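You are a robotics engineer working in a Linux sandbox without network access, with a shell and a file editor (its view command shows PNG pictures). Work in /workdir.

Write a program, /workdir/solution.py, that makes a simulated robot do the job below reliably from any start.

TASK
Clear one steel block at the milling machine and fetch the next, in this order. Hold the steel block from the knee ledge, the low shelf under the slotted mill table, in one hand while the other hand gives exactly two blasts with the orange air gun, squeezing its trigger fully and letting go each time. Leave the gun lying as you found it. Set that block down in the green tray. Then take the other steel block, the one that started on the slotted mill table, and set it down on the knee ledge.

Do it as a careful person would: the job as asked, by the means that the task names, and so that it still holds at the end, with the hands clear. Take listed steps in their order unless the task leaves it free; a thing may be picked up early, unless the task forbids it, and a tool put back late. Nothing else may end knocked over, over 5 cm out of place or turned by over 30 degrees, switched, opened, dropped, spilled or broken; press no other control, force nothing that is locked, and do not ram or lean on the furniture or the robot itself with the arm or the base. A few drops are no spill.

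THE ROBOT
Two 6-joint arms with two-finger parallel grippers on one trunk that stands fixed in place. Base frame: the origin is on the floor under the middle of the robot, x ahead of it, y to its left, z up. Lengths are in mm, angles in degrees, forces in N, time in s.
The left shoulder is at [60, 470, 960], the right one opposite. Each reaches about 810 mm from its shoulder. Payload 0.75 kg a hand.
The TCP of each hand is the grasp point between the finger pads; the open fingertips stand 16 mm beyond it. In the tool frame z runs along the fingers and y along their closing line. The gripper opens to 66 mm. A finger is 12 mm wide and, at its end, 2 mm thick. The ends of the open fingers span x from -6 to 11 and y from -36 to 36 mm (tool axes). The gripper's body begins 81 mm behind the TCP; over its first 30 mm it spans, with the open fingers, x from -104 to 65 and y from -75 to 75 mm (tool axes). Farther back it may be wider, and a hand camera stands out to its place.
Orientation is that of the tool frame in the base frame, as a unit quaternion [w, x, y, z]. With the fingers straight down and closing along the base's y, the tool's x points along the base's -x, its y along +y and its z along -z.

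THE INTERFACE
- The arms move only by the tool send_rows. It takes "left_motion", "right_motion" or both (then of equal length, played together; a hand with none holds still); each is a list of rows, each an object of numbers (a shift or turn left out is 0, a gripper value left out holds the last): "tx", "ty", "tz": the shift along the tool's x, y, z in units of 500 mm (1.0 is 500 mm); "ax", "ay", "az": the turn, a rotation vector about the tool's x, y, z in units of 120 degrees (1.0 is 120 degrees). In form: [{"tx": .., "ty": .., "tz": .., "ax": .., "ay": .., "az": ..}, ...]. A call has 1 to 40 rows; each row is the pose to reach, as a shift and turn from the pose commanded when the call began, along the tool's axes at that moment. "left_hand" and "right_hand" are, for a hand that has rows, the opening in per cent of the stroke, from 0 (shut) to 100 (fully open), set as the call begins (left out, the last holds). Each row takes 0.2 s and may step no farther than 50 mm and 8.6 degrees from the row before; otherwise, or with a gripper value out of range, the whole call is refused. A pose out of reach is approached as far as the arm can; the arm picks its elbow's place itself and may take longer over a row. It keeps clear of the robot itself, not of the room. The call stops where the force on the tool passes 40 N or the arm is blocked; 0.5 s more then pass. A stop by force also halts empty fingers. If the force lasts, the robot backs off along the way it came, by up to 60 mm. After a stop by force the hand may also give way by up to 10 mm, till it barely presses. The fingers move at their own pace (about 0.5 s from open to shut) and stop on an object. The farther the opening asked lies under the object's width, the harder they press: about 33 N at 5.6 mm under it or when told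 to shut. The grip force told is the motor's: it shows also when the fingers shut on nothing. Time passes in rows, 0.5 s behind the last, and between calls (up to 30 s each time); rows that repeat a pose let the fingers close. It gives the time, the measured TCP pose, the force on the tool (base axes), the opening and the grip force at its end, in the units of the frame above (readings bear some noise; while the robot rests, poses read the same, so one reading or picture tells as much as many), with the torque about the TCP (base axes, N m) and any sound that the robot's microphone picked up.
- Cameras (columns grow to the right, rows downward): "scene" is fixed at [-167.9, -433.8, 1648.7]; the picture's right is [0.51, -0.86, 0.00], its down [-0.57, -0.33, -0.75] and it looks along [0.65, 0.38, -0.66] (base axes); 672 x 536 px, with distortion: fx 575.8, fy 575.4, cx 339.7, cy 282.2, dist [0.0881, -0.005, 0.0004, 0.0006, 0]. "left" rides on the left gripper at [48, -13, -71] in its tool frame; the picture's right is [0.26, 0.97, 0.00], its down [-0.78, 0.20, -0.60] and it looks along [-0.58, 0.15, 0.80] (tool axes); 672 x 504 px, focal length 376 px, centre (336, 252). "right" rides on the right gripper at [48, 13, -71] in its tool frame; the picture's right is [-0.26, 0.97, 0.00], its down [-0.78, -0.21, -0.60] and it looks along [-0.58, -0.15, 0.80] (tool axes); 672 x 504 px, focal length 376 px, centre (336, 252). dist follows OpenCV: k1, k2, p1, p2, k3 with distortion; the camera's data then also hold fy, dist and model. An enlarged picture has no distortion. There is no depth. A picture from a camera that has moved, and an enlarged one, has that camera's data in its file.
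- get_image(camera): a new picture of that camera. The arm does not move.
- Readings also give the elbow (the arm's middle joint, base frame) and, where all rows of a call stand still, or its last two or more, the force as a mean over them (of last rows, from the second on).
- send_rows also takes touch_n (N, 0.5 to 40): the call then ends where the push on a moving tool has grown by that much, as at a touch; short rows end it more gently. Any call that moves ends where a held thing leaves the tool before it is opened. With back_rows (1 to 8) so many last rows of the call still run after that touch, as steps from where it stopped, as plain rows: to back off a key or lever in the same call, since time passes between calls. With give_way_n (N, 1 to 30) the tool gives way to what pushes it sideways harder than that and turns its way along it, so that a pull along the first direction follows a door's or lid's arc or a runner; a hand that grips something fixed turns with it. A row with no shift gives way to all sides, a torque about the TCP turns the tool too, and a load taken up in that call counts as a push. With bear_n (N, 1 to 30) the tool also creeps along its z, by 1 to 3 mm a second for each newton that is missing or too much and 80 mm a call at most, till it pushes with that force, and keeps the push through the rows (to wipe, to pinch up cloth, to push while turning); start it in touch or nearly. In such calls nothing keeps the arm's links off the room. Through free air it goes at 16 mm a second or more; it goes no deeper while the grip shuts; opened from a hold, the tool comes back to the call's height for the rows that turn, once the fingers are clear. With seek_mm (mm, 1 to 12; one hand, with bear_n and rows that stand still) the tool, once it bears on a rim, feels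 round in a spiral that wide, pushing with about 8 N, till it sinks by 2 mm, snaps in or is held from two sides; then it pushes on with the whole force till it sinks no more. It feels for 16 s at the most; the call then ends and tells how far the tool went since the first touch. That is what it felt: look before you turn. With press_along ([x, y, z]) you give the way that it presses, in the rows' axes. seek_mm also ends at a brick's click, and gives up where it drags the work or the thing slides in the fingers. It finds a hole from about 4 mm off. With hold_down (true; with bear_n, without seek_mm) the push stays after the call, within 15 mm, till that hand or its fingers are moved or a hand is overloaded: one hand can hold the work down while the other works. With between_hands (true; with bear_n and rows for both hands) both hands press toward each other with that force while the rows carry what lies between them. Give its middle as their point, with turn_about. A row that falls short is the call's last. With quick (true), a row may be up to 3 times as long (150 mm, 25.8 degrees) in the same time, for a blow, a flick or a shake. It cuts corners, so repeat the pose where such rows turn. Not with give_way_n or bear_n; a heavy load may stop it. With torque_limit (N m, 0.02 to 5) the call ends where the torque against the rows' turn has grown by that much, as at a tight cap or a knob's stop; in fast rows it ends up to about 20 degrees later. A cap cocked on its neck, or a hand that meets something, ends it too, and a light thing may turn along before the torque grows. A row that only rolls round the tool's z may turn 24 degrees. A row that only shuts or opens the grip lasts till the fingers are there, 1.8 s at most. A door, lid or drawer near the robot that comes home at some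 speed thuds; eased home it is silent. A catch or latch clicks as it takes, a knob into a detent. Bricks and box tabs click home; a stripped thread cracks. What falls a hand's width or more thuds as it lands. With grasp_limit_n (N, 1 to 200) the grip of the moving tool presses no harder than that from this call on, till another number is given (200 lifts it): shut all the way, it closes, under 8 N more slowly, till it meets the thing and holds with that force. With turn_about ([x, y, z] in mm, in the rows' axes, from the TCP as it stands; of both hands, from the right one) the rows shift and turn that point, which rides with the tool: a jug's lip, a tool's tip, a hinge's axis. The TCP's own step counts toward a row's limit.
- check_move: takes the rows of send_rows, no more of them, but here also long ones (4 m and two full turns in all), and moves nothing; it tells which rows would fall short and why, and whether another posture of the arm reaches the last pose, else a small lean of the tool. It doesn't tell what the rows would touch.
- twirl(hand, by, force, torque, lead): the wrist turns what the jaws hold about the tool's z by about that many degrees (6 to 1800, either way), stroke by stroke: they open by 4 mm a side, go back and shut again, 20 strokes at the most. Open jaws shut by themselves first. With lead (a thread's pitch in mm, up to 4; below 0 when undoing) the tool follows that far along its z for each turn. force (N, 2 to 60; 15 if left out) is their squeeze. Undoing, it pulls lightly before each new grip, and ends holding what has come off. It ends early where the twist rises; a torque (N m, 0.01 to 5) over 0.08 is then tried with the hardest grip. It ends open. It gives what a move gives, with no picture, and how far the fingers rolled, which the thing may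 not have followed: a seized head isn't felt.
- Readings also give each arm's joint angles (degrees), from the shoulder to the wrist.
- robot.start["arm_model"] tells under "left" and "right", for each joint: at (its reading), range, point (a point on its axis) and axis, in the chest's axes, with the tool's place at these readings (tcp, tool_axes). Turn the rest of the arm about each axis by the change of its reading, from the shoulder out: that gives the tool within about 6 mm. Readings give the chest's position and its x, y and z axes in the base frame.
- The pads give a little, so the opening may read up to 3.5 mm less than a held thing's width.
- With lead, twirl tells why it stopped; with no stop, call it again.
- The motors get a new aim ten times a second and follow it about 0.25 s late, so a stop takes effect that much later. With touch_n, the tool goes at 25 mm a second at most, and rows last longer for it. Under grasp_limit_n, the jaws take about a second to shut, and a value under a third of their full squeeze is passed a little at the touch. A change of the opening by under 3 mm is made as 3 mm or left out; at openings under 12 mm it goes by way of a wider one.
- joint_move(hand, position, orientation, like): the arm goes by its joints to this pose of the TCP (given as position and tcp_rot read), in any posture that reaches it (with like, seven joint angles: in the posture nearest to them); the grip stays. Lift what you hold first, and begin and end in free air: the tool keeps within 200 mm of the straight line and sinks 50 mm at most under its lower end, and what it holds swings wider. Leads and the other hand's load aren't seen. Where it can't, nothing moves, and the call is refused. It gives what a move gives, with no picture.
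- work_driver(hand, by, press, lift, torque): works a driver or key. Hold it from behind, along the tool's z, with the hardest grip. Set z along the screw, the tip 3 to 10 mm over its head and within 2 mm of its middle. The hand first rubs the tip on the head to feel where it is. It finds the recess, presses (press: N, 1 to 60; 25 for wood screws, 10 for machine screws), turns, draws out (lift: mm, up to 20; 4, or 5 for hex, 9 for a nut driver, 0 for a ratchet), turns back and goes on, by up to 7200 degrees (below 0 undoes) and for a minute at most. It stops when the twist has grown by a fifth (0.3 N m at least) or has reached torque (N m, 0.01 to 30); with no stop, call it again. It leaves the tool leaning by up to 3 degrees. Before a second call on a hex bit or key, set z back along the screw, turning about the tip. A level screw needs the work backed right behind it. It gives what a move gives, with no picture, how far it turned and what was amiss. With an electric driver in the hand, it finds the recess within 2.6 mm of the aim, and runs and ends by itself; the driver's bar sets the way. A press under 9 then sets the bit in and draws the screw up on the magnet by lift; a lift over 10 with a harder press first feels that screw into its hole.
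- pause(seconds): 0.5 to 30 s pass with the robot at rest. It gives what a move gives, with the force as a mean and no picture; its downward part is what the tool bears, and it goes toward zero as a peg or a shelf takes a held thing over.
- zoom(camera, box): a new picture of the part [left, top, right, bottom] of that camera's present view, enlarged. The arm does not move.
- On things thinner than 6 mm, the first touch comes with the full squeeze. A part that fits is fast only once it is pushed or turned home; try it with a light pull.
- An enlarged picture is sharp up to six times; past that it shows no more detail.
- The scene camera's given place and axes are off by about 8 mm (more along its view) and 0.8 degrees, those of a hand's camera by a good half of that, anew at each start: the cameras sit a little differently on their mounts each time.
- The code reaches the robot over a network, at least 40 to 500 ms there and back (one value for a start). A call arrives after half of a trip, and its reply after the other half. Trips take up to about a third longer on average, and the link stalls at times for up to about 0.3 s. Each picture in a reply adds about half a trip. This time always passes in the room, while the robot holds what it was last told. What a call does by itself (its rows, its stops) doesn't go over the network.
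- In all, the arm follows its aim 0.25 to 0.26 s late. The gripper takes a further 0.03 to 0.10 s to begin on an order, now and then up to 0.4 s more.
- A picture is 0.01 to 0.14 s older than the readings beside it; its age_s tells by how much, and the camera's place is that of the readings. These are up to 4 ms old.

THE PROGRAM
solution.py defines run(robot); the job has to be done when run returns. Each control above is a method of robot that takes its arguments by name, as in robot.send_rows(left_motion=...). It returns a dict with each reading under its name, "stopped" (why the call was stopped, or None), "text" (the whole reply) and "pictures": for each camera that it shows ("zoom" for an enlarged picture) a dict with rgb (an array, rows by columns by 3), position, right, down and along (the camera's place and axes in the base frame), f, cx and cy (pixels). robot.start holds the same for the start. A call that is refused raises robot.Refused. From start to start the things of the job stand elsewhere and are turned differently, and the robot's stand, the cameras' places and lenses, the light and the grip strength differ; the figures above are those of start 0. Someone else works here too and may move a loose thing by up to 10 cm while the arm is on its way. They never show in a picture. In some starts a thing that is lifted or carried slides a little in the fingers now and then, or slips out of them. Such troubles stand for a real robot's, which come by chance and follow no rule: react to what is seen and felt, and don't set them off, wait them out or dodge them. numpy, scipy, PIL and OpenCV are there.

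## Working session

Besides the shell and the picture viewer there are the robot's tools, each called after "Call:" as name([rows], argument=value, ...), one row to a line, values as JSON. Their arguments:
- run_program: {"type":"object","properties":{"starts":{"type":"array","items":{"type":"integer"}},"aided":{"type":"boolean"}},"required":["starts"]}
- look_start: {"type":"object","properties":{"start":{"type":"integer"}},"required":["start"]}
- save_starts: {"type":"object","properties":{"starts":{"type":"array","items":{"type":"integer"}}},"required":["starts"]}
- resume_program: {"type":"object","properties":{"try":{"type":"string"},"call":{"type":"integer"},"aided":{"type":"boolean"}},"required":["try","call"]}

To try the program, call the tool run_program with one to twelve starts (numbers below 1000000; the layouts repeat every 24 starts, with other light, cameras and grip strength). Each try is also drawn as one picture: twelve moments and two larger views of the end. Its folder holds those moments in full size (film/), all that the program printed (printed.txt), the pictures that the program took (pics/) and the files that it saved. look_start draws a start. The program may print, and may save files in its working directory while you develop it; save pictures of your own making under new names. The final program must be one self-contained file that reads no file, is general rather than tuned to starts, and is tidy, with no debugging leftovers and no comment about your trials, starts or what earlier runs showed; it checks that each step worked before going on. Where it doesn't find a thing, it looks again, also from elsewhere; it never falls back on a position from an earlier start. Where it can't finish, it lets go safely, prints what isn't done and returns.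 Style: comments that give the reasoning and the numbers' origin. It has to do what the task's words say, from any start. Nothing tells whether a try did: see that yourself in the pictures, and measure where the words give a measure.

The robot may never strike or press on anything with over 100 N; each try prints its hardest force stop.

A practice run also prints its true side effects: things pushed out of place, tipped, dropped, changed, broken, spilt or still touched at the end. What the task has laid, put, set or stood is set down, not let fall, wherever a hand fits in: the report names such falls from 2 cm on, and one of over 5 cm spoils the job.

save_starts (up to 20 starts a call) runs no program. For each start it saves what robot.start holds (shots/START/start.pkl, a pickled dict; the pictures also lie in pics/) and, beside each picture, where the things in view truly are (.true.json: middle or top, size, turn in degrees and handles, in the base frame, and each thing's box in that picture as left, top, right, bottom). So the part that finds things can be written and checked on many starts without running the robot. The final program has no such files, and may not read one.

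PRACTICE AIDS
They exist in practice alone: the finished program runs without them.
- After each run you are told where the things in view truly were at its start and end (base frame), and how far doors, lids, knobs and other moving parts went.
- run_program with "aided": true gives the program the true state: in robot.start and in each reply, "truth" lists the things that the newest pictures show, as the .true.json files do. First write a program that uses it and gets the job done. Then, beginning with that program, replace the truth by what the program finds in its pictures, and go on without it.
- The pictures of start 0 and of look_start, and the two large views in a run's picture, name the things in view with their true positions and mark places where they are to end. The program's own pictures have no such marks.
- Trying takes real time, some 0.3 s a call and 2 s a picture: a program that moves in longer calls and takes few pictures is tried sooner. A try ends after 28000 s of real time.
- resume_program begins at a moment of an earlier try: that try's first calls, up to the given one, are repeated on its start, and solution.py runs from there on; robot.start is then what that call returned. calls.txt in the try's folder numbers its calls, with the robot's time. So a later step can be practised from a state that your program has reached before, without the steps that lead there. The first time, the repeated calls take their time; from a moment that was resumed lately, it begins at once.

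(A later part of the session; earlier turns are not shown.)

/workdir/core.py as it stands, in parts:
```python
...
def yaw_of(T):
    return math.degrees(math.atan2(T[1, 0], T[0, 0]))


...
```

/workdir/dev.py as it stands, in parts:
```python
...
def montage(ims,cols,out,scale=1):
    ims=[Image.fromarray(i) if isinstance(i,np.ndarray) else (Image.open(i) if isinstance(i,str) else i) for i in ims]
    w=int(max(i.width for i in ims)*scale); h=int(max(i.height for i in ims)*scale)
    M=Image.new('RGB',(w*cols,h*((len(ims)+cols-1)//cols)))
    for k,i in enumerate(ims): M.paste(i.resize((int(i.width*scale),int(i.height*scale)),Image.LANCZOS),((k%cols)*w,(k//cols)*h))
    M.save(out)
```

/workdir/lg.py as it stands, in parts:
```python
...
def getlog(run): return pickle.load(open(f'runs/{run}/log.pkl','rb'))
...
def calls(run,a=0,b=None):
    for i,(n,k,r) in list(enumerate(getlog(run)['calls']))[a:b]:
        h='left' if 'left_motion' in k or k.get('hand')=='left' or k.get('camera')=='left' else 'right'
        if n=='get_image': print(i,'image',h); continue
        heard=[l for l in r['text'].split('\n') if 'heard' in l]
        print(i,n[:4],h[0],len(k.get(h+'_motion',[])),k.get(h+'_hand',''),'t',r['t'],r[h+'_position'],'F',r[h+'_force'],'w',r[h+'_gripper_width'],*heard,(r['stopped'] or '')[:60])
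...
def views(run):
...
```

Call:
run_program(starts=[1,16,23,4], aided=true)

```text
start 1: the program ran to its end; ended at 218 s after 129 calls; force stops 0; side effects: none; picture: runs/008_start1/film.png
truly, at the start (base frame, mm): half-chamfered steel block middle [413.0, -29.0, 746.0], turned 77.0 degrees; orange air gun trigger middle [417.0, -234.0, 738.0], turned to -0.0 degrees (shut 0.0, open 14.0); green tray top [560.0, 105.0, 942.0], turned -91.0 degrees; raw steel block middle [633.0, -313.0, 958.0], turned -175.0 degrees; mill knee ledge top [400.0, -175.0, 728.0], turned -90.0 degrees; left table handwheel middle [558.0, 385.0, 873.0], turned to 0.0 degrees (shut 0.0, open 360.0); mains switch middle [458.0, -225.0, 1422.0], turned to 90.0 degrees (shut 0.0, open 90.0); spindle middle [625.0, -170.0, 1168.0], turned to 0.0 degrees (shut 0.0, open 360.0); quill lock lever middle [593.0, -298.0, 1332.0], turned to 0.0 degrees (shut 0.0, open 80.0); saddle lock lever middle [463.0, -372.0, 805.0], turned to 0.0 degrees (shut 0.0, open 70.0); quill middle [625.0, -170.0, 1292.0], slid to -0.0 (shut 0.0, open 60.0); speed dial middle [458.0, -225.0, 1475.0], turned to 0.0 degrees (shut -50.0, open 50.0); mill table middle [599.0, -146.0, 911.0], slid to 0.0 (shut -60.0, open 60.0); air blow gun middle [402.0, -201.0, 739.0], turned -94.0 degrees; flat file middle [631.0, -576.0, 947.0], turned -94.0 degrees; table lock lever middle [470.0, -35.0, 815.0], turned to 0.0 degrees (shut 0.0, open 70.0)
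truly, at the end (base frame, mm): half-chamfered steel block middle [414.0, -33.0, 746.0], turned 82.0 degrees; orange air gun trigger middle [417.0, -240.0, 738.0], turned to -0.0 degrees (shut 0.0, open 14.0); green tray top [560.0, 105.0, 942.0], turned -91.0 degrees; raw steel block middle [633.0, -313.0, 958.0], turned -175.0 degrees; mill knee ledge top [400.0, -175.0, 728.0], turned -90.0 degrees; flat file middle [631.0, -576.0, 947.0], turned -94.0 degrees; left table handwheel middle [558.0, 385.0, 873.0], turned to 0.0 degrees (shut 0.0, open 360.0); saddle lock lever middle [463.0, -372.0, 805.0], turned to 0.0 degrees (shut 0.0, open 70.0); quill lock lever middle [593.0, -298.0, 1332.0], turned to 0.0 degrees (shut 0.0, open 80.0); mains switch middle [458.0, -225.0, 1422.0], turned to 90.0 degrees (shut 0.0, open 90.0); spindle middle [625.0, -170.0, 1168.0], turned to 0.0 degrees (shut 0.0, open 360.0); speed dial middle [458.0, -225.0, 1475.0], turned to 0.0 degrees (shut -50.0, open 50.0); green tray middle [560.0, 105.0, 954.0], turned -90.0 degrees
truly, parts that move: orange air gun trigger turns from 0 (shut) to 14 (open) degrees: -0 at the start, -0 to 14 on the way, -0 at the end; left table handwheel turns from 0 (shut) to 360 (open) degrees: 0 at the start, 0 to 0 on the way, 0 at the end; mains switch turns from 0 (shut) to 90 (open) degrees: 90 at the start, 90 to 90 on the way, 90 at the end; spindle turns from 0 (shut) to 360 (open) degrees: 0 at the start, 0 to 0 on the way, 0 at the end; quill lock lever turns from 0 (shut) to 80 (open) degrees: 0 at the start, 0 to 0 on the way, 0 at the end; saddle lock lever turns from 0 (shut) to 70 (open) degrees: 0 at the start, 0 to 0 on the way, 0 at the end; quill slides from 0 (shut) to 60 (open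) mm: -0 at the start, -0 to -0 on the way, -0 at the end; speed dial turns from -50 (shut) to 50 (open) degrees: 0 at the start, 0 to 0 on the way, 0 at the end
the green tray has been moved
the green tray has been moved
the green tray has been moved
the green tray has been moved
the green tray has been moved
the green tray has been moved
Not done: setting the block from the ledge in the tray; setting the block from the table on the ledge

start 16: the program ran to its end; ended at 218 s after 108 calls; force stops 0; side effects: block knee is still touched; picture: runs/008_start16/film.png
truly, at the start (base frame, mm): half-chamfered steel block middle [422.0, 76.0, 746.0], turned 10.0 degrees; orange air gun trigger middle [417.0, -134.0, 738.0], turned to -0.0 degrees (shut 0.0, open 14.0); green tray top [560.0, 206.0, 942.0], turned -91.0 degrees; raw steel block middle [661.0, -284.0, 958.0], turned 75.0 degrees; mill knee ledge top [400.0, -75.0, 728.0], turned -90.0 degrees; table lock lever middle [470.0, 65.0, 815.0], turned to 0.0 degrees (shut 0.0, open 70.0); saddle lock lever middle [463.0, -272.0, 805.0], turned to 0.0 degrees (shut 0.0, open 70.0); green tray middle [560.0, 206.0, 954.0], turned -90.0 degrees; air blow gun middle [402.0, -101.0, 739.0], turned -94.0 degrees; spindle middle [625.0, -70.0, 1168.0], turned to 0.0 degrees (shut 0.0, open 360.0); mill table middle [599.0, -46.0, 911.0], slid to 0.0 (shut -60.0, open 60.0); mains switch middle [458.0, -125.0, 1422.0], turned to 90.0 degrees (shut 0.0, open 90.0); quill lock lever middle [593.0, -198.0, 1332.0], turned to 0.0 degrees (shut 0.0, open 80.0); quill middle [625.0, -70.0, 1292.0], slid to -0.0 (shut 0.0, open 60.0); saddle middle [615.0, -75.0, 806.0], slid to 0.0 (shut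 -20.0, open 40.0); flat file middle [631.0, -476.0, 947.0], turned -94.0 degrees
truly, at the end (base frame, mm): half-chamfered steel block middle [398.0, 73.0, 770.0], turned -36.0 degrees; orange air gun trigger middle [416.0, -138.0, 738.0], turned to -0.0 degrees (shut 0.0, open 14.0); green tray top [560.0, 206.0, 942.0], turned -91.0 degrees; raw steel block middle [661.0, -284.0, 958.0], turned 75.0 degrees; mill knee ledge top [400.0, -75.0, 728.0], turned -90.0 degrees; table lock lever middle [470.0, 65.0, 815.0], turned to 0.0 degrees (shut 0.0, open 70.0); cross feed handwheel middle [306.0, -73.0, 645.0], turned to 0.0 degrees (shut 0.0, open 360.0); air blow gun middle [401.0, -105.0, 739.0], turned -94.0 degrees; saddle middle [615.0, -75.0, 806.0], slid to 0.0 (shut -20.0, open 40.0); green tray middle [560.0, 206.0, 954.0], turned -90.0 degrees; mill table middle [599.0, -46.0, 911.0], slid to 0.0 (shut -60.0, open 60.0); flat file middle [631.0, -476.0, 947.0], turned -94.0 degrees; saddle lock lever middle [463.0, -272.0, 805.0], turned to 0.0 degrees (shut 0.0, open 70.0); right table handwheel middle [578.0, -586.0, 858.0], turned to 0.0 degrees (shut 0.0, open 360.0); quill lock lever middle [593.0, -198.0, 1332.0], turned to 0.0 degrees (shut 0.0, open 80.0)
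truly, parts that move: orange air gun trigger turns from 0 (shut) to 14 (open) degrees: -0 at the start, -0 to 14 on the way, -0 at the end; table lock lever turns from 0 (shut) to 70 (open) degrees: 0 at the start, 0 to 0 on the way, 0 at the end; saddle lock lever turns from 0 (shut) to 70 (open) degrees: 0 at the start, 0 to 0 on the way, 0 at the end; spindle turns from 0 (shut) to 360 (open) degrees: 0 at the start, 0 to 0 on the way, 0 at the end; mill table slides from -60 (shut) to 60 (open) mm: 0 at the start, 0 to 0 on the way, 0 at the end; mains switch turns from 0 (shut) to 90 (open) degrees: 90 at the start, 90 to 90 on the way, 90 at the end; quill lock lever turns from 0 (shut) to 80 (open) degrees: 0 at the start, 0 to 0 on the way, 0 at the end; quill slides from 0 (shut) to 60 (open) mm: -0 at the start, -0 to -0 on the way, -0 at the end
no clear way for the block from the ledge
no clear way for the block from the ledge
no clear way for the block from the ledge
no clear way for the block from the ledge
no clear way for the block from the ledge
no clear way for the block from the ledge
no clear way for the block from the ledge
no clear way for the block from the ledge
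no clear way for the block from the ledge
no clear way for the block from the ledge
no clear way for the block from the ledge
no clear way for the block from the ledge
Not done: setting the block from the ledge in the tray; setting the block from the table on the ledge

start 23: the program ran to its end; ended at 447 s after 192 calls; force stops 0; side effects: none; picture: runs/008_start23/film.png
truly, at the start (base frame, mm): half-chamfered steel block middle [423.0, 73.0, 746.0], turned 37.0 degrees; orange air gun trigger middle [417.0, -134.0, 738.0], turned to -0.0 degrees (shut 0.0, open 14.0); green tray top [560.0, 206.0, 942.0], turned -91.0 degrees; raw steel block middle [558.0, -409.0, 958.0], turned -9.0 degrees; mill knee ledge top [400.0, -75.0, 728.0], turned -90.0 degrees; mains switch middle [458.0, -125.0, 1422.0], turned to 90.0 degrees (shut 0.0, open 90.0); spindle middle [625.0, -70.0, 1168.0], turned to 0.0 degrees (shut 0.0, open 360.0); quill lock lever middle [593.0, -198.0, 1332.0], turned to 0.0 degrees (shut 0.0, open 80.0); green tray middle [560.0, 206.0, 954.0], turned -90.0 degrees; table lock lever middle [470.0, 65.0, 815.0], turned to 0.0 degrees (shut 0.0, open 70.0); saddle lock lever middle [463.0, -272.0, 805.0], turned to 0.0 degrees (shut 0.0, open 70.0); quill middle [625.0, -70.0, 1292.0], slid to -0.0 (shut 0.0, open 60.0); speed dial middle [458.0, -125.0, 1475.0], turned to 0.0 degrees (shut -50.0, open 50.0); mill table middle [599.0, -46.0, 911.0], slid to 0.0 (shut -60.0, open 60.0); air blow gun middle [402.0, -101.0, 739.0], turned -94.0 degrees; flat file middle [631.0, -476.0, 947.0], turned -94.0 degrees
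truly, at the end (base frame, mm): half-chamfered steel block middle [423.0, 73.0, 746.0], turned 37.0 degrees; orange air gun trigger middle [417.0, -134.0, 738.0], turned to -0.0 degrees (shut 0.0, open 14.0); green tray top [560.0, 206.0, 942.0], turned -91.0 degrees; raw steel block middle [558.0, -409.0, 958.0], turned -9.0 degrees; mill knee ledge top [400.0, -75.0, 728.0], turned -90.0 degrees; flat file middle [631.0, -476.0, 947.0], turned -94.0 degrees; left table handwheel middle [558.0, 486.0, 873.0], turned to 0.0 degrees (shut 0.0, open 360.0); green tray middle [560.0, 206.0, 954.0], turned -90.0 degrees; saddle lock lever middle [463.0, -272.0, 805.0], turned to 0.0 degrees (shut 0.0, open 70.0); right table handwheel middle [578.0, -586.0, 858.0], turned to 0.0 degrees (shut 0.0, open 360.0); quill lock lever middle [593.0, -198.0, 1332.0], turned to 0.0 degrees (shut 0.0, open 80.0)
truly, parts that move: orange air gun trigger turns from 0 (shut) to 14 (open) degrees: -0 at the start, -0 to -0 on the way, -0 at the end; mains switch turns from 0 (shut) to 90 (open) degrees: 90 at the start, 90 to 90 on the way, 90 at the end; spindle turns from 0 (shut) to 360 (open) degrees: 0 at the start, 0 to 0 on the way, 0 at the end; quill lock lever turns from 0 (shut) to 80 (open) degrees: 0 at the start, 0 to 0 on the way, 0 at the end; table lock lever turns from 0 (shut) to 70 (open) degrees: 0 at the start, 0 to 0 on the way, 0 at the end; saddle lock lever turns from 0 (shut) to 70 (open) degrees: 0 at the start, 0 to 0 on the way, 0 at the end; quill slides from 0 (shut) to 60 (open) mm: -0 at the start, -0 to -0 on the way, -0 at the end; speed dial turns from -50 (shut) to 50 (open) degrees: 0 at the start, 0 to 0 on the way, 0 at the end
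the green tray is not seen
the green tray is not seen
the green tray is not seen
the green tray is not seen
the green tray is not seen
the green tray is not seen
Not done: finding the machine, the gun and the tray; the two blasts; setting the block from the ledge in the tray; setting the block from the table on the ledge

start 4: the program ran to its end; ended at 178 s after 113 calls; force stops 0; side effects: block knee tipped; block knee on the floor; block knee was dropped, not set down; picture: runs/008_start4/film.png
truly, at the start (base frame, mm): half-chamfered steel block middle [443.0, 78.0, 746.0], turned 85.0 degrees; orange air gun trigger middle [417.0, -134.0, 738.0], turned to -0.0 degrees (shut 0.0, open 14.0); green tray top [560.0, 206.0, 942.0], turned -91.0 degrees; raw steel block middle [557.0, -283.0, 958.0], turned 3.0 degrees; mill knee ledge top [400.0, -75.0, 728.0], turned -90.0 degrees; spindle middle [625.0, -70.0, 1168.0], turned to 0.0 degrees (shut 0.0, open 360.0); green tray middle [560.0, 206.0, 954.0], turned -90.0 degrees; quill lock lever middle [593.0, -198.0, 1332.0], turned to 0.0 degrees (shut 0.0, open 80.0); table lock lever middle [470.0, 65.0, 815.0], turned to 0.0 degrees (shut 0.0, open 70.0); saddle lock lever middle [463.0, -272.0, 805.0], turned to 0.0 degrees (shut 0.0, open 70.0); quill middle [625.0, -70.0, 1292.0], slid to -0.0 (shut 0.0, open 60.0); mill table middle [599.0, -46.0, 911.0], slid to 0.0 (shut -60.0, open 60.0); air blow gun middle [402.0, -101.0, 739.0], turned -94.0 degrees; flat file middle [631.0, -476.0, 947.0], turned -94.0 degrees
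truly, at the end (base frame, mm): orange air gun trigger middle [416.0, -137.0, 738.0], turned to -0.0 degrees (shut 0.0, open 14.0); green tray top [560.0, 206.0, 942.0], turned -91.0 degrees; raw steel block middle [557.0, -283.0, 958.0], turned 3.0 degrees; mill knee ledge top [400.0, -75.0, 728.0], turned -90.0 degrees; green tray middle [560.0, 206.0, 954.0], turned -90.0 degrees; table lock lever middle [470.0, 65.0, 815.0], turned to 0.0 degrees (shut 0.0, open 70.0); mill table middle [599.0, -46.0, 911.0], slid to 0.0 (shut -60.0, open 60.0); flat file middle [631.0, -476.0, 947.0], turned -94.0 degrees; spindle middle [625.0, -70.0, 1168.0], turned to 0.0 degrees (shut 0.0, open 360.0); saddle middle [615.0, -75.0, 806.0], slid to 0.0 (shut -20.0, open 40.0); left table handwheel middle [558.0, 486.0, 873.0], turned to 0.0 degrees (shut 0.0, open 360.0); air blow gun middle [400.0, -105.0, 739.0], turned -92.0 degrees; saddle lock lever middle [463.0, -272.0, 805.0], turned to 0.0 degrees (shut 0.0, open 70.0); right table handwheel middle [578.0, -586.0, 858.0], turned to 0.0 degrees (shut 0.0, open 360.0); cross feed handwheel middle [306.0, -73.0, 645.0], turned to 0.0 degrees (shut 0.0, open 360.0); quill middle [625.0, -70.0, 1292.0], slid to -0.0 (shut 0.0, open 60.0)
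truly, parts that move: orange air gun trigger turns from 0 (shut) to 14 (open) degrees: -0 at the start, -0 to 14 on the way, -0 at the end; spindle turns from 0 (shut) to 360 (open) degrees: 0 at the start, 0 to 0 on the way, 0 at the end; quill lock lever turns from 0 (shut) to 80 (open) degrees: 0 at the start, 0 to 0 on the way, 0 at the end; table lock lever turns from 0 (shut) to 70 (open) degrees: 0 at the start, 0 to 0 on the way, 0 at the end; saddle lock lever turns from 0 (shut) to 70 (open) degrees: 0 at the start, 0 to 0 on the way, 0 at the end; quill slides from 0 (shut) to 60 (open) mm: -0 at the start, -0 to -0 on the way, -0 at the end; mill table slides from -60 (shut) to 60 (open) mm: 0 at the start, 0 to 0 on the way, 0 at the end; left table handwheel turns from 0 (shut) to 360 (open) degrees: 0 at the start, 0 to 0 on the way, 0 at the end
the green tray has been moved
the green tray has been moved
the green tray has been moved
the green tray has been moved
gle))
             ~~~~~^^^^^^^
  File "solution.py", line 616, in score
    along_x, along_y, seen = sheet.edges(view)
                             ~~~~~~~~~~~^^^^^^
  File "solution.py", line 526, in edges
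    drawn, seen = self.draw(view, np.log(view.rgb.mean(2) + 10))
                  ~~~~~~~~~^^^^^^^^^^^^^^^^^^^^^^^^^^^^^^^^^^^^^
  File "solution.py", line 520, in draw
    smooth = cv2.GaussianBlur(image.astype(np.float32), (0, 0), 0.4 * pixels_per_cell)
cv2.error: OpenCV(4.12.0) /io/opencv/modules/imgproc/src/smooth.dispatch.cpp:293: error: (-215:Assertion failed) ksize.width > 0 && ksize.width % 2 == 1 && ksize.height > 0 && ksize.height % 2 == 1 in function 'createGaussianKernels'
```

```bash
cd /workdir && wc -l src/*.py && sed -i "s/^for f in 'a_geometry','b_views','c_scene'.*/exec(open('core.py').read())/; s/^        if n=='get_image': print(i,'image',h); continue/        if n in('get_image','pause'): print(i,n,h if n!='pause' else (r['left_gripper_width'],r['right_gripper_width'])); continue/" lg.py && cat >> lg.py <<'E'
def events(run):
    L=getlog(run)
    for n,c,name,q,T,truth in L['ev']:
        near=''
        if n=='find_block':
            ts=[t for k,t in truth.items() if 'block' in k]
            if ts:
                t=min(ts,key=lambda t:np.linalg.norm(np.array(t['centre'])-T[:3,3])); near=f"err {(T[:3,3]-t['centre']).round(1)} {(yaw_of(T)-t['yaw']+45)%90-45:.1f}"
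        print(' ',c,n[5:],name,round(q,2),T[:3,3].round(1),round(yaw_of(T),1),near)
E
python -c "
from lg import *
for s in (1,16,23,4): print(s); events(f'008_start{s}')
calls('008_start4',88); print(getlog('008_start4')['calls'][-4][2]['stopped'])
ims=[]
for s,k in ((1,-1),(1,-2),(23,6),(23,7),(4,-3),(4,-2)):
    v=views(f'008_start{s}')[k]; r,g,b=v.rgb.astype(float).transpose(2,0,1); m=(g>1.25*r+3)&(g>1.05*b); ims+=[v.rgb,(np.dstack([m*255,v.free*80,m*0])).astype(np.uint8)]
montage(ims,4,'my/a.png',0.6)
"
```

```text
  279 src/a_geometry.py
  129 src/b_views.py
   97 src/c_scene.py
  129 src/d_find.py
  539 src/e_job.py
   32 src/z_aided.py
   30 src/z_log.py
 1235 total
1
  32 machine  0.67 [ 348. -176.    0.] 0.0 
  32 coloured air gun 0.75 [ 402. -264.  728.] 0.0 
  32 coloured green tray 0.48 [558. 104. 940.] 0.0 
  36 block  0.86 [410.2 -31.1 746. ] -12.0 err [-2.8 -2.1  0. ] 1.0
  38 block  0.74 [409.9 -32.1 746. ] -10.5 err [-3.1 -3.1  0. ] 2.5
  51 coloured air gun 0.52 [ 403. -264.  728.] 1.5 
  54 coloured air gun 0.78 [ 404.1 -263.9  728. ] 0.0 
  67 coloured air gun 0.61 [ 405.1 -270.9  728. ] 1.5 
  76 coloured green tray 0.08 [521.1 105.8 940. ] 12.5 
  83 coloured green tray 0.05 [576.7 115.5 940. ] -2.5 
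  90 coloured green tray 0.1 [534.3 101.7 940. ] 10.0 
  97 coloured green tray 0.04 [570.3 113.7 940. ] 0.0 
  104 coloured green tray 0.09 [526.6  93.5 940. ] 17.5 
  111 coloured green tray 0.05 [579.6 115.2 940. ] 0.0 
16
  32 machine  0.71 [348. -72.   0.] 0.0 
  32 coloured air gun 0.74 [ 403. -160.  728.] 0.0 
  32 coloured green tray 0.48 [562. 208. 940.] 0.0 
  35 block  0.88 [420.7  78.3 746. ] 10.5 err [-1.3  2.3  0. ] 0.5
  37 block  0.85 [421.7  78.5 746. ] 10.5 err [-0.3  2.5  0. ] 0.5
  48 coloured air gun 0.54 [ 404. -162.  728.] 1.5 
  53 coloured air gun 0.77 [ 404. -161.  728.] 0.0 
  65 coloured air gun 0.61 [ 403. -166.  728.] 0.0 
23
  32 machine  0.68 [350. -72.   0.] 0.0 
  32 coloured air gun 0.75 [ 404. -161.  728.] 0.0 
  32 coloured green tray 0.17 [867.  -67.7 940. ] -65.0 
  64 machine  0.69 [348. -72.   0.] 0.0 
  64 coloured air gun 0.74 [ 403. -161.  728.] 0.0 
  64 coloured green tray 0.2 [784.6 -36.5 940. ] 62.5 
  96 machine  0.68 [348. -72.   0.] 0.0 
  96 coloured air gun 0.71 [ 403. -161.  728.] 0.0 
  96 coloured green tray 0.19 [761.2 -36.9 940. ] 62.5 
  128 machine  0.65 [348. -72.   0.] 0.0 
  128 coloured air gun 0.75 [ 403. -160.  728.] 0.0 
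  128 coloured green tray 0.2 [808.7 -61.2 940. ] -62.5 
  160 machine  0.65 [348. -72.   0.] 0.0 
  160 coloured air gun 0.73 [ 403. -160.  728.] 0.0 
  160 coloured green tray 0.2 [794.9 -42.5 940. ] 62.5 
  192 machine  0.66 [348. -72.   0.] 0.0 
  192 coloured air gun 0.71 [ 402. -160.  728.] 0.0 
  192 coloured green tray 0.18 [771.1 -59.8 940. ] -60.0 
4
  32 machine  0.62 [354. -70.   0.] 0.0 
  32 coloured air gun 0.69 [ 410. -160.  728.] 0.0 
  32 coloured green tray 0.39 [568. 214. 940.] 0.0 
  35 block  0.86 [447.2  79.9 746. ] -4.5 err [4.2 1.9 0. ] 0.5
  37 block  0.77 [446.1  78.9 746. ] -4.5 err [3.1 0.9 0. ] 0.5
  48 coloured air gun 0.57 [ 411. -162.  728.] 1.5 
  52 coloured air gun 0.78 [ 411. -161.  728.] 0.0 
  63 coloured air gun 0.62 [ 412.1 -165.9  728. ] 3.0 
  72 coloured green tray 0.07 [532. 214. 940.] 0.0 
  79 coloured green tray 0.06 [505.3 205.1 940. ] 7.5 
  86 coloured green tray 0.04 [468.8 189.  940. ] 22.5 
  93 coloured green tray 0.05 [427.6 172.2 940. ] 35.0 
88 send r 3  t 154.7 [296.6, -451.1, 1127.2] F [-6.2, 0.4, -2.6] w 65.8 
89 pause (41.9, 65.8)
90 send l 1  t 156.6 [501.9, 206.7, 1010.8] F [-7.3, 8.6, -5.6] w 41.9 
91 send l 3  t 157.8 [464.3, 193.3, 1009.1] F [-11.3, 13.6, -8.7] w 41.9 
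92 get_image left
93 pause (41.9, 65.8)
94 pause (41.9, 65.8)
95 send r 3  t 161.4 [291.2, -452.8, 1131.4] F [10.4, -1.1, 4.8] w 65.8 
96 pause (41.9, 65.8)
97 send l 1  t 163.3 [464.8, 193.2, 1011.1] F [-10.3, 11.4, -8.7] w 41.9 
98 send l 4  t 164.6 [423.4, 175.8, 1009.7] F [-9.3, 15.0, -8.4] w 41.9 
99 send l 4  t 166.0 [424.4, 176.3, 984.5] F [0.9, -2.7, 2.3] w 41.9 
100 send l 1  t 166.8 [424.4, 177.1, 978.6] F [1.0, -1.4, 2.1] w 41.9 
101 send l 1  t 167.6 [424.1, 176.7, 974.6] F [1.7, -2.0, 2.2] w 41.9 
102 send l 1  t 168.3 [423.1, 176.8, 969.5] F [-0.5, -0.4, 2.1] w 41.9 
103 send l 1  t 169.1 [423.8, 177.4, 967.8] F [-0.7, -0.8, 1.6] w 41.9 
104 send l 1  t 169.9 [424.4, 176.7, 963.4] F [-0.4, -0.2, 2.6] w 41.9 
105 send l 1  t 170.7 [424.6, 176.5, 963.1] F [1.4, -4.6, 6.9] w 41.9 
106 send l 1  t 171.6 [424.6, 176.0, 960.4] F [-0.4, -6.0, 12.6] w 42.1 
107 send l 1  t 172.4 [424.2, 175.6, 959.9] F [-3.7, 3.6, 2.0] w 42.1 
108 pause (42.1, 65.8)
109 send l 1 84.84848484848484 t 174.9 [424.1, 175.6, 960.0] F [-2.5, 6.4, -1.2] w 55.9 heard: thud 
110 send l 7  t 176.9 [390.6, 159.1, 1003.1] F [0.8, 0.8, -8.5] w 55.9 
111 send l 1  t 177.6 [387.3, 158.2, 997.7] F [-8.0, 14.2, -3.6] w 55.9 
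112 get_image left
None
```

View /workdir/my/a.png

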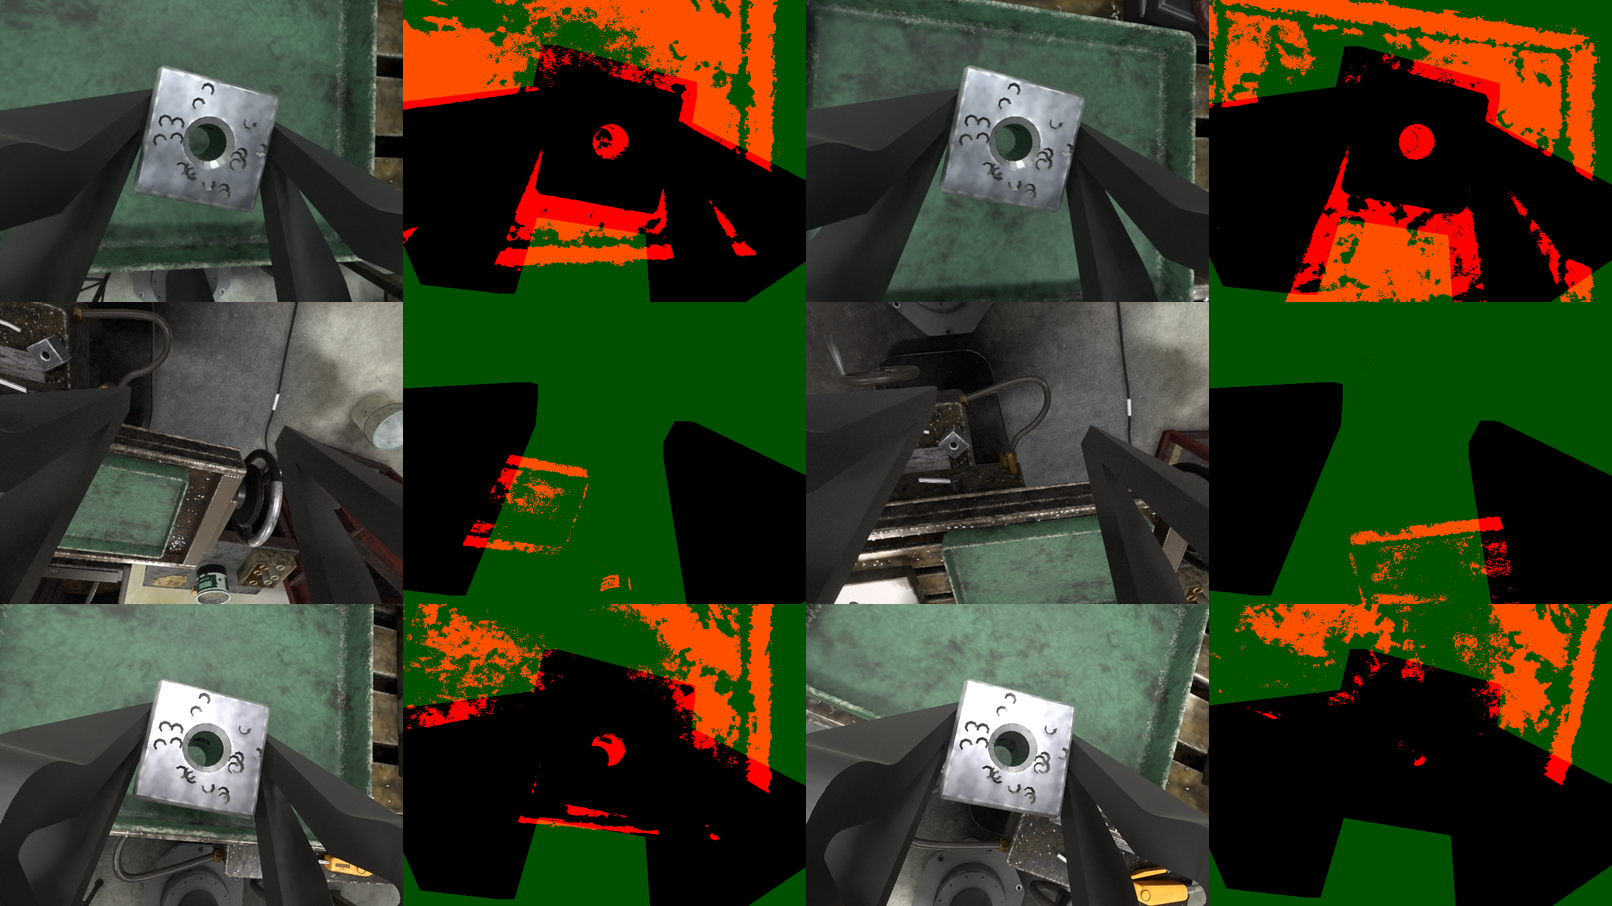

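```bash
cd /workdir && ls && cat build.sh && cat src/a_geometry.py src/b_views.py
```

```text
anchor.py
ba.py
build.sh
cal0.py
cloud.py
core.py
dev.py
errfit.py
exp1.py
exp2.py
gunpose.py
kin.py
lg.py
m_.py
my
pics
plan_test.py
rect.py
runs
sfm.py
shots
solution.py
src
start0
t1.py
t2.py
tri.py
#!/bin/bash
cd /workdir; cat src/a_geometry.py src/b_views.py src/c_scene.py src/d_find.py src/e_job.py > core.py
if [ "$1" = final ]; then cp core.py solution.py; else cat core.py src/z_log.py > solution.py; fi
python -c "import ast;ast.parse(open('solution.py').read())" && wc -l core.py
"""Blow off a steel block at the milling machine, put it in the tray and fetch the next.

The hand cameras first calibrate both arms and find the machine. The left hand then holds the
block from the knee ledge before the nozzle while the right hand squeezes the air gun where it
lies, so that the gun never has to be laid back. The left hand sets its block in the tray and
the right hand brings the other one from the mill table to the ledge.

Lengths are in mm, angles in degrees; poses are 4 x 4 matrices in the base frame.
"""
import itertools
import math

import cv2
import numpy as np
from scipy.optimize import minimize
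from scipy.spatial import cKDTree
from scipy.spatial.transform import Rotation


class Trouble(Exception):
    """A step did not work; the text says which."""


class Stopped(Trouble):
    """The robot ended a move early: it met something, or lost what it held."""


# ------------------------------------------------------------------------------------ geometry

def turn(axis, degrees):
    """Rotation about the axis 'x', 'y' or 'z'."""
    i, j = {'x': (1, 2), 'y': (2, 0), 'z': (0, 1)}[axis]
    c, s = math.cos(math.radians(degrees)), math.sin(math.radians(degrees))
    R = np.eye(3)
    R[i, i], R[i, j], R[j, i], R[j, j] = c, -s, s, c
    return R


def pose(position, R=np.eye(3)):
    T = np.eye(4)
    T[:3, :3], T[:3, 3] = R, position
    return T


def flat(x, y, z, yaw=0):
    """Pose of something that lies level."""
    return pose((x, y, z), turn('z', yaw))


def nudge(six):
    """A small pose change from a rotation vector and a shift."""
    return pose(six[3:], cv2.Rodrigues(np.radians(six[:3]))[0])


def difference(A, B):
    """Rotation vector and shift, in the axes of A, that lead from A to B."""
    D = np.linalg.inv(A) @ B
    return np.r_[Rotation.from_matrix(D[:3, :3]).as_rotvec(degrees=True), D[:3, 3]]


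def gap(A, B):
    """Distance and angle between two poses."""
    six = difference(A, B)
    return np.linalg.norm(six[3:]), np.linalg.norm(six[:3])


def apply(T, points):
    return np.asarray(points, float) @ T[:3, :3].T + T[:3, 3]


def yaw_of(T):
    return math.degrees(math.atan2(T[1, 0], T[0, 0]))


def put(T, x=None, y=None, z=None):
    """The same pose with some of its coordinates replaced."""
    return pose([old if new is None else new for old, new in zip(T[:3, 3], (x, y, z))], T[:3, :3])


def back(T, distance):
    """The tool drawn back along its fingers."""
    return T @ pose((0, 0, -distance))


def aim(heading, lean, roll=0, sway=0):
    """Fingers down, leaning their tips toward the heading; with roll 0 the camera looks that way."""
    return turn('z', heading) @ turn('x', sway) @ turn('y', 180 - lean) @ turn('z', roll)


def shell(x, y, z, step=12):
    """Points on the faces of a box."""
    axes = [np.linspace(a, b, math.ceil(abs(b - a) / step) + 1) for a, b in (x, y, z)]
    points = np.stack(np.meshgrid(*axes, indexing='ij'), -1)
    outer = np.ones(points.shape[:3], bool)
    outer[1:-1, 1:-1, 1:-1] = False
    return points[outer]


# ----------------------------------------------------------------------------------- the robot

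# Link lengths and joint ranges are those of robot.start["arm_model"].
SHOULDER = {'left': np.array([60., 470, 960]), 'right': np.array([60., -470, 960])}
UPPER_ARM, FOREARM, HAND = np.array([60., 0, 300]), 300, 200
STROKE = 66
# Some degrees inside the ranges leave room for the joints' errors. The wrist stays bent, since a
# straight one swings its neighbours round for a small step, and so does the elbow: near full
# stretch the joints' friction alone reads as the 40 N that stop a move.
LOWEST = np.array([-167, -96, 40, -167, 12, -167])
HIGHEST = np.array([167, 65, 170, 167, 120, 167])


def links(side, q):
    """Poses of the elbow, the forearm's end, the wrist and the tool for six joint angles."""
    upper = turn('z', q[0]) @ turn('y', q[1])
    elbow = pose(SHOULDER[side] + upper @ UPPER_ARM, upper @ turn('y', q[2]))
    forearm = elbow @ pose((0, 0, FOREARM), turn('z', q[3]))
    wrist = forearm @ pose((0, 0, 0), turn('y', q[4]))
    return elbow, forearm, wrist, wrist @ pose((0, 0, HAND), turn('z', q[5]))


def forward(side, q):
    return links(side, q)[3]


def solve(side, T, limits=True):
    """Joint angles (elbow up, wrist bent down) for a tool pose, or None if it is out of reach."""
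    wrist = back(T, HAND)[:3, 3] - SHOULDER[side]
    reach, upper = np.linalg.norm(wrist), np.linalg.norm(UPPER_ARM)
    if not 50 < reach < upper + FOREARM:
        return None
    crank = math.atan2(UPPER_ARM[0], UPPER_ARM[2])
    at_shoulder = math.acos((upper ** 2 + reach ** 2 - FOREARM ** 2) / (2 * upper * reach))
    at_elbow = math.acos((upper ** 2 + FOREARM ** 2 - reach ** 2) / (2 * upper * FOREARM))
    arm = np.degrees([math.atan2(wrist[1], wrist[0]),
                      math.acos(wrist[2] / reach) - at_shoulder - crank,
                      math.pi - at_elbow + crank])
    M = (turn('z', arm[0]) @ turn('y', arm[1] + arm[2])).T @ T[:3, :3]
    hand = np.degrees([math.atan2(M[1, 2], M[0, 2]),
                       math.atan2(math.hypot(M[0, 2], M[1, 2]), M[2, 2]),
                       math.atan2(M[2, 1], -M[2, 0])])
    q = np.r_[arm, hand]
    return q if not limits or ((q >= LOWEST) & (q <= HIGHEST)).all() else None


# A row may step 50 mm and 8.6 degrees; about half of that is kept for the friction's play.
STEP_MM, STEP_DEG = 24, 5


def swing(side, start, end):
    """Rows of joint angles that lead evenly from one posture to another."""
    count = max(1, math.ceil(np.abs(end - start).max() / STEP_DEG))
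    while True:
        path = np.linspace(start, end, count + 1)
        poses = [forward(side, q) for q in path]
        excess = max(max(mm / STEP_MM, deg / STEP_DEG) for mm, deg in map(gap, poses, poses[1:]))
        if excess <= 1:
            return list(path[1:])
        count = math.ceil(count * excess)


def trace(side, poses, step=STEP_MM, limits=True):
    """Rows of joint angles along straight lines through the poses, or None if the arm can't."""
    path = []
    for A, B in zip(poses, poses[1:]):
        six, (mm, deg) = difference(A, B), gap(A, B)
        count = max(1, math.ceil(max(mm / step, deg / STEP_DEG)))
        for k in range(1, count + 1):
            q = solve(side, A @ nudge(six * k / count), limits)
            if q is None or (path and np.abs(q - path[-1]).max() > 20):  # the wrist would flip
                return None
            path.append(q)
    return path


# The arm's outline, from the gripper's data sheet and pictures of it. In tool axes: the fingers'
# rail, its housing, the bracket with the box that stands out at -x, and the camera at +x.
GRIPPER = np.vstack([shell((-19, 19), (-75, 75), (-97, -81)),
                     shell((-32, 32), (-45, 45), (-97, -88)),
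                     shell((-65, 18), (-20, 20), (-135, -97), 20),
                     shell((-21, 21), (-21, 21), (-23, 0)) @ turn('y', 25).T + (-82.5, 0, -104.6),
                     shell((42, 65), (-25, 25), (-88, -64))])
LINKS = (shell((-16, 16), (-20, 20), (0, 200), 40),    # in the axes of the elbow,
         shell((-20, 20), (-36, 36), (-100, 18), 25),  # of the forearm's end
         shell((-45, 20), (-26, 26), (-18, 68), 25))   # and of the wrist


def finger_corners(opening, sign):
    """Corners of the wedge that one finger makes, tip first, in tool axes."""
    return np.array([(x, sign * (opening / 2 + y), z)
                     for xs, ys, z in (((-4, 8), (0, 3), 16), ((-20, 26), (0, 19), -45))
                     for x in xs for y in ys])


class Arm:
    """One arm, moved by true joint angles: the readings plus the offsets that the cameras found."""

    # A joint stays put until its command has crossed a band of friction. The band is added to
    # the command at each reversal; these are about 4/5 of the widths measured by moving each
    # joint to and fro, since too much would overshoot while too little is made up by settle().
    PLAY = np.array([0.3, 2.1, 0.7, 0.4, 0.4, 0.4])
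    # What is left between reading and command is sag under weight, up to about these angles.
    MOST_SAG = np.array([1, 4, 3, 3, 3, 3])

    def __init__(self, robot, side):
        self.robot, self.side = robot, side
        self.offsets, self.slack = np.zeros(6), np.zeros(6)
        self.sag = np.array([0, 1.2, 0.3, 0, 0, 0])  # the bands' middles with an empty hand
        self.load = None  # pose of the held block in tool axes
        # Rows count from the pose last commanded, which is unknown until one has been given.
        self.command = self.note(robot.start)
        self.note(robot.joint_move(hand=side, position=robot.start[side + '_position'],
                                   orientation=robot.start[side + '_tcp_rot'],
                                   like=robot.start[side + '_joint angles']))

    def note(self, reply):
        """Take in a reply; the pose is read more finely than the joints, so they come from it."""
        R = Rotation.from_quat(np.roll(reply[self.side + '_tcp_rot'], -1)).as_matrix()
        T = pose(reply[self.side + '_position'], R)
        self.reading = solve(self.side, T, limits=False)
        self.opening = reply[self.side + '_gripper_width']
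        return T

    @property
    def joints(self):
        return self.reading + self.offsets

    @property
    def tool(self):
        return forward(self.side, self.joints)

    def send(self, poses, **more):
        """One call of send_rows, in its units of 120 degrees and 500 mm."""
        keys, units = ('ax', 'ay', 'az', 'tx', 'ty', 'tz'), np.repeat([120, 500], 3)
        rows = [dict(zip(keys, (difference(self.command, T) / units).tolist())) for T in poses]
        reply = self.robot.send_rows(**{self.side + '_motion': rows}, **more)
        measured = self.note(reply)
        self.command = measured if reply['stopped'] else poses[-1]
        if reply['stopped']:
            raise Stopped(f"the {self.side} arm {reply['stopped']}")
        return reply

    def follow(self, path):
        """Run through rows of true joint angles."""
        last, poses = self.joints, [self.command]
        for q in path:
            # The whole band is crossed within the first 0.2 degrees of a new direction.
            self.slack = np.clip(self.slack - 12 * (q - last), -self.PLAY / 2, self.PLAY / 2)
            last = q
            T = forward(self.side, q - self.offsets - self.sag - self.slack)
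            mm, deg = gap(poses[-1], T)
            if mm > 45 or deg > 8:  # too long a row with the band added
                poses.append(poses[-1] @ nudge(difference(poses[-1], T) / 2))
            poses.append(T)
        for first in range(1, len(poses), 40):
            self.send(poses[first:first + 40])
        self.sag = np.clip(self.sag + self.joints - last, -self.MOST_SAG, self.MOST_SAG)

    def glide(self, *poses, step=STEP_MM):
        """Go along straight lines; they have been planned within the limits, with room to spare."""
        path = trace(self.side, [self.tool, *poses], step, limits=False)
        if path is None:
            raise Trouble(f'the {self.side} arm cannot reach a pose')
        self.follow(path)

    def settle(self, T, within=1.5, step=8):
        """Go slowly to a pose and correct until the readings agree with it."""
        for _ in range(6):
            self.glide(T, step=step)
            mm, deg = gap(self.tool, T)
            if mm < within and deg < within:
                return
        if mm > within + 3:
            raise Trouble(f'the {self.side} hand stays {mm:.0f} mm off its aim')

    def grip(self, opening):
        """Move the fingers alone; the row lasts until they have arrived or met something."""
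        return self.send([self.command], **{self.side + '_hand': 100 * opening / STROKE})


# ------------------------------------------------------------------- pictures and calibration

class View:
    """A picture from a hand camera, with the camera's pose and the picture's SIFT features."""

    def __init__(self, arm):
        picture = arm.robot.get_image(camera=arm.side)['pictures'][arm.side]
        self.side, self.reading, self.rgb = arm.side, arm.reading, np.asarray(picture['rgb'])
        # OpenCV puts pixel centres on whole numbers, the camera's data half a pixel farther.
        self.K = np.array([[picture['f'], 0, picture['cx'] - 0.5],
                           [0, picture['f'], picture['cy'] - 0.5], [0, 0, 1]])
        axes = np.column_stack([picture[name] for name in ('right', 'down', 'along')])
        self.camera = pose(picture['position'], Rotation.from_matrix(axes).as_matrix())
        self.mount = np.linalg.inv(forward(arm.side, arm.reading)) @ self.camera

        # What rides with the hand is blanked out; the rim covers the mount's error of 3 mm.
        riders = [finger_corners(arm.opening, sign) for sign in (-1, 1)]
        if arm.load is not None:
            riders.append(apply(arm.load, shell((-24, 24), (-24, 24), (-22, 22), 48)))
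        hidden = np.zeros(self.rgb.shape[:2], np.uint8)
        for corners in riders:
            outline = self.pixels(apply(self.camera @ np.linalg.inv(self.mount), corners))
            cv2.fillConvexPoly(hidden, cv2.convexHull(outline.astype(np.int32)), 1)
        self.free = 1 - cv2.dilate(hidden, np.ones((25, 25), np.uint8))

        # The machine is dark, so the shadows are lifted and weak features are let in.
        grey = (255 * (cv2.cvtColor(self.rgb, cv2.COLOR_RGB2GRAY) / 255) ** 0.6).astype(np.uint8)
        sift = cv2.SIFT_create(nfeatures=1500, contrastThreshold=0.015)
        keys, found = sift.detectAndCompute(grey, self.free)
        found = np.zeros((0, 128), np.float32) if found is None else found
        spots = np.array([key.pt for key in keys]).reshape(-1, 2) - 0.25  # SIFT's own bias
        self.rays = np.c_[spots, np.ones(len(spots))] @ np.linalg.inv(self.K).T
        self.features = np.sqrt(found / np.maximum(found.sum(1, keepdims=True), 1))

    def pixels(self, points):
        seen = apply(np.linalg.inv(self.camera), points) @ self.K.T
        return seen[..., :2] / np.maximum(seen[..., 2:], 1)

    def corrected(self, error):
        """The camera's pose for six joint offsets and six errors of its mount."""
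        return forward(self.side, self.reading + error[:6]) @ self.mount @ nudge(error[6:])

    def shared_rays(self, other):
        """Rays of up to 60 features that both pictures show (mutual best, with Lowe's ratio)."""
        if min(len(self.rays), len(other.rays)) < 20:
            return None
        unlike = 2 - 2 * self.features @ other.features.T
        mine, theirs = np.arange(len(unlike)), unlike.argmin(1)
        mutual, best = unlike.argmin(0)[theirs] == mine, unlike[mine, theirs]
        unlike[mine, theirs] = 4
        good = np.flatnonzero(mutual & (best < 0.8 ** 2 * unlike.min(1)))
        if len(good) < 15:
            return None
        good = good[np.linspace(0, len(good) - 1, min(60, len(good))).astype(int)]
        return self.rays[good], other.rays[theirs[good]]


class Calibration:
    """Finds the errors of the joints and camera mounts that make all pictures agree.

    The readings are off by degrees, which is centimetres at the ledge. But two rays to the same
    feature must meet, and the arms' known links give the scale, so no marker is needed.
    """

    # Spreads to expect: of the six joint offsets, of the mount's turn and shift, and of the flex
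    # that is left in each single picture, as found by comparing readings with true poses.
    ARM = np.array([0.6, 0.6, 0.6, 1.5, 1.5, 2.2, 0.25, 0.25, 0.25, 3, 3, 3])
    FLEX = np.array([0.05, 0.05, 0.05, 0.4, 0.4, 0.4])

    def __init__(self):
        self.views, self.pairs = [], []
        self.state = np.zeros(24)  # left arm, right arm, then each picture, in units of the spreads

    def columns(self, side):
        return slice(0, 12) if side == 'left' else slice(12, 24)

    def error(self, side):
        return self.state[self.columns(side)] * self.ARM

    def add(self, view):
        for index, other in enumerate(self.views):
            rays = view.shared_rays(other)
            if rays is not None:
                self.pairs.append((len(self.views), index, *rays))
        self.views.append(view)
        self.state = np.r_[self.state, np.zeros(6)]

    def place_cameras(self):
        for view, flex in zip(self.views, self.state[24:].reshape(-1, 6)):
            view.camera = view.corrected(self.error(view.side)) @ nudge(flex * self.FLEX)

    def slopes(self, index):
        """How each unknown turns (in radians) and shifts one camera, in base axes."""
        view = self.views[index]
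        error = self.error(view.side)
        here, local = view.corrected(error), np.zeros((6, len(self.state)))
        local[:, self.columns(view.side)] = np.transpose(
            [difference(here, view.corrected(error + change)) for change in np.diag(self.ARM)])
        local[:, 24 + 6 * index:30 + 6 * index] = np.diag(self.FLEX)
        return np.vstack([here[:3, :3] @ np.radians(local[:3]), here[:3, :3] @ local[3:]])

    def refine(self, scales):
        """Gauss-Newton steps on the rays' misses in pixels; misses beyond the scale fade out.

        Returns how many pairs of rays then meet within a pixel.
        """
        slopes = [self.slopes(index) for index in range(len(self.views))]
        for scale in scales:
            self.place_cameras()
            normal, gradient, meeting = np.eye(len(self.state)), self.state.copy(), 0
            for i, j, rays_i, rays_j in self.pairs:
                A, B = self.views[i].camera, self.views[j].camera
                a, b, base = rays_i @ A[:3, :3].T, rays_j @ B[:3, :3].T, B[:3, 3] - A[:3, 3]
                if np.linalg.norm(base) < 20:  # too near each other to tell anything
                    continue
                ta, tb, ab = np.cross(base, a), np.cross(base, b), np.cross(a, b)
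                to_pixels = self.views[i].K[0, 0] / np.sqrt((ta ** 2 + tb ** 2).sum(1))
                miss = to_pixels * (ta * b).sum(1)
                J = to_pixels[:, None] * (np.c_[np.cross(tb, a), -ab] @ slopes[i]
                                          + np.c_[np.cross(b, ta), ab] @ slopes[j])
                weight = 1 / (max(scale, 1) * (1 + (miss / scale) ** 2)) ** 2
                normal += J.T @ (J * weight[:, None])
                gradient += J.T @ (weight * miss)
                meeting += (np.abs(miss) < 1).sum()
            self.state -= np.linalg.solve(normal, gradient)
        self.place_cameras()
        return meeting
```

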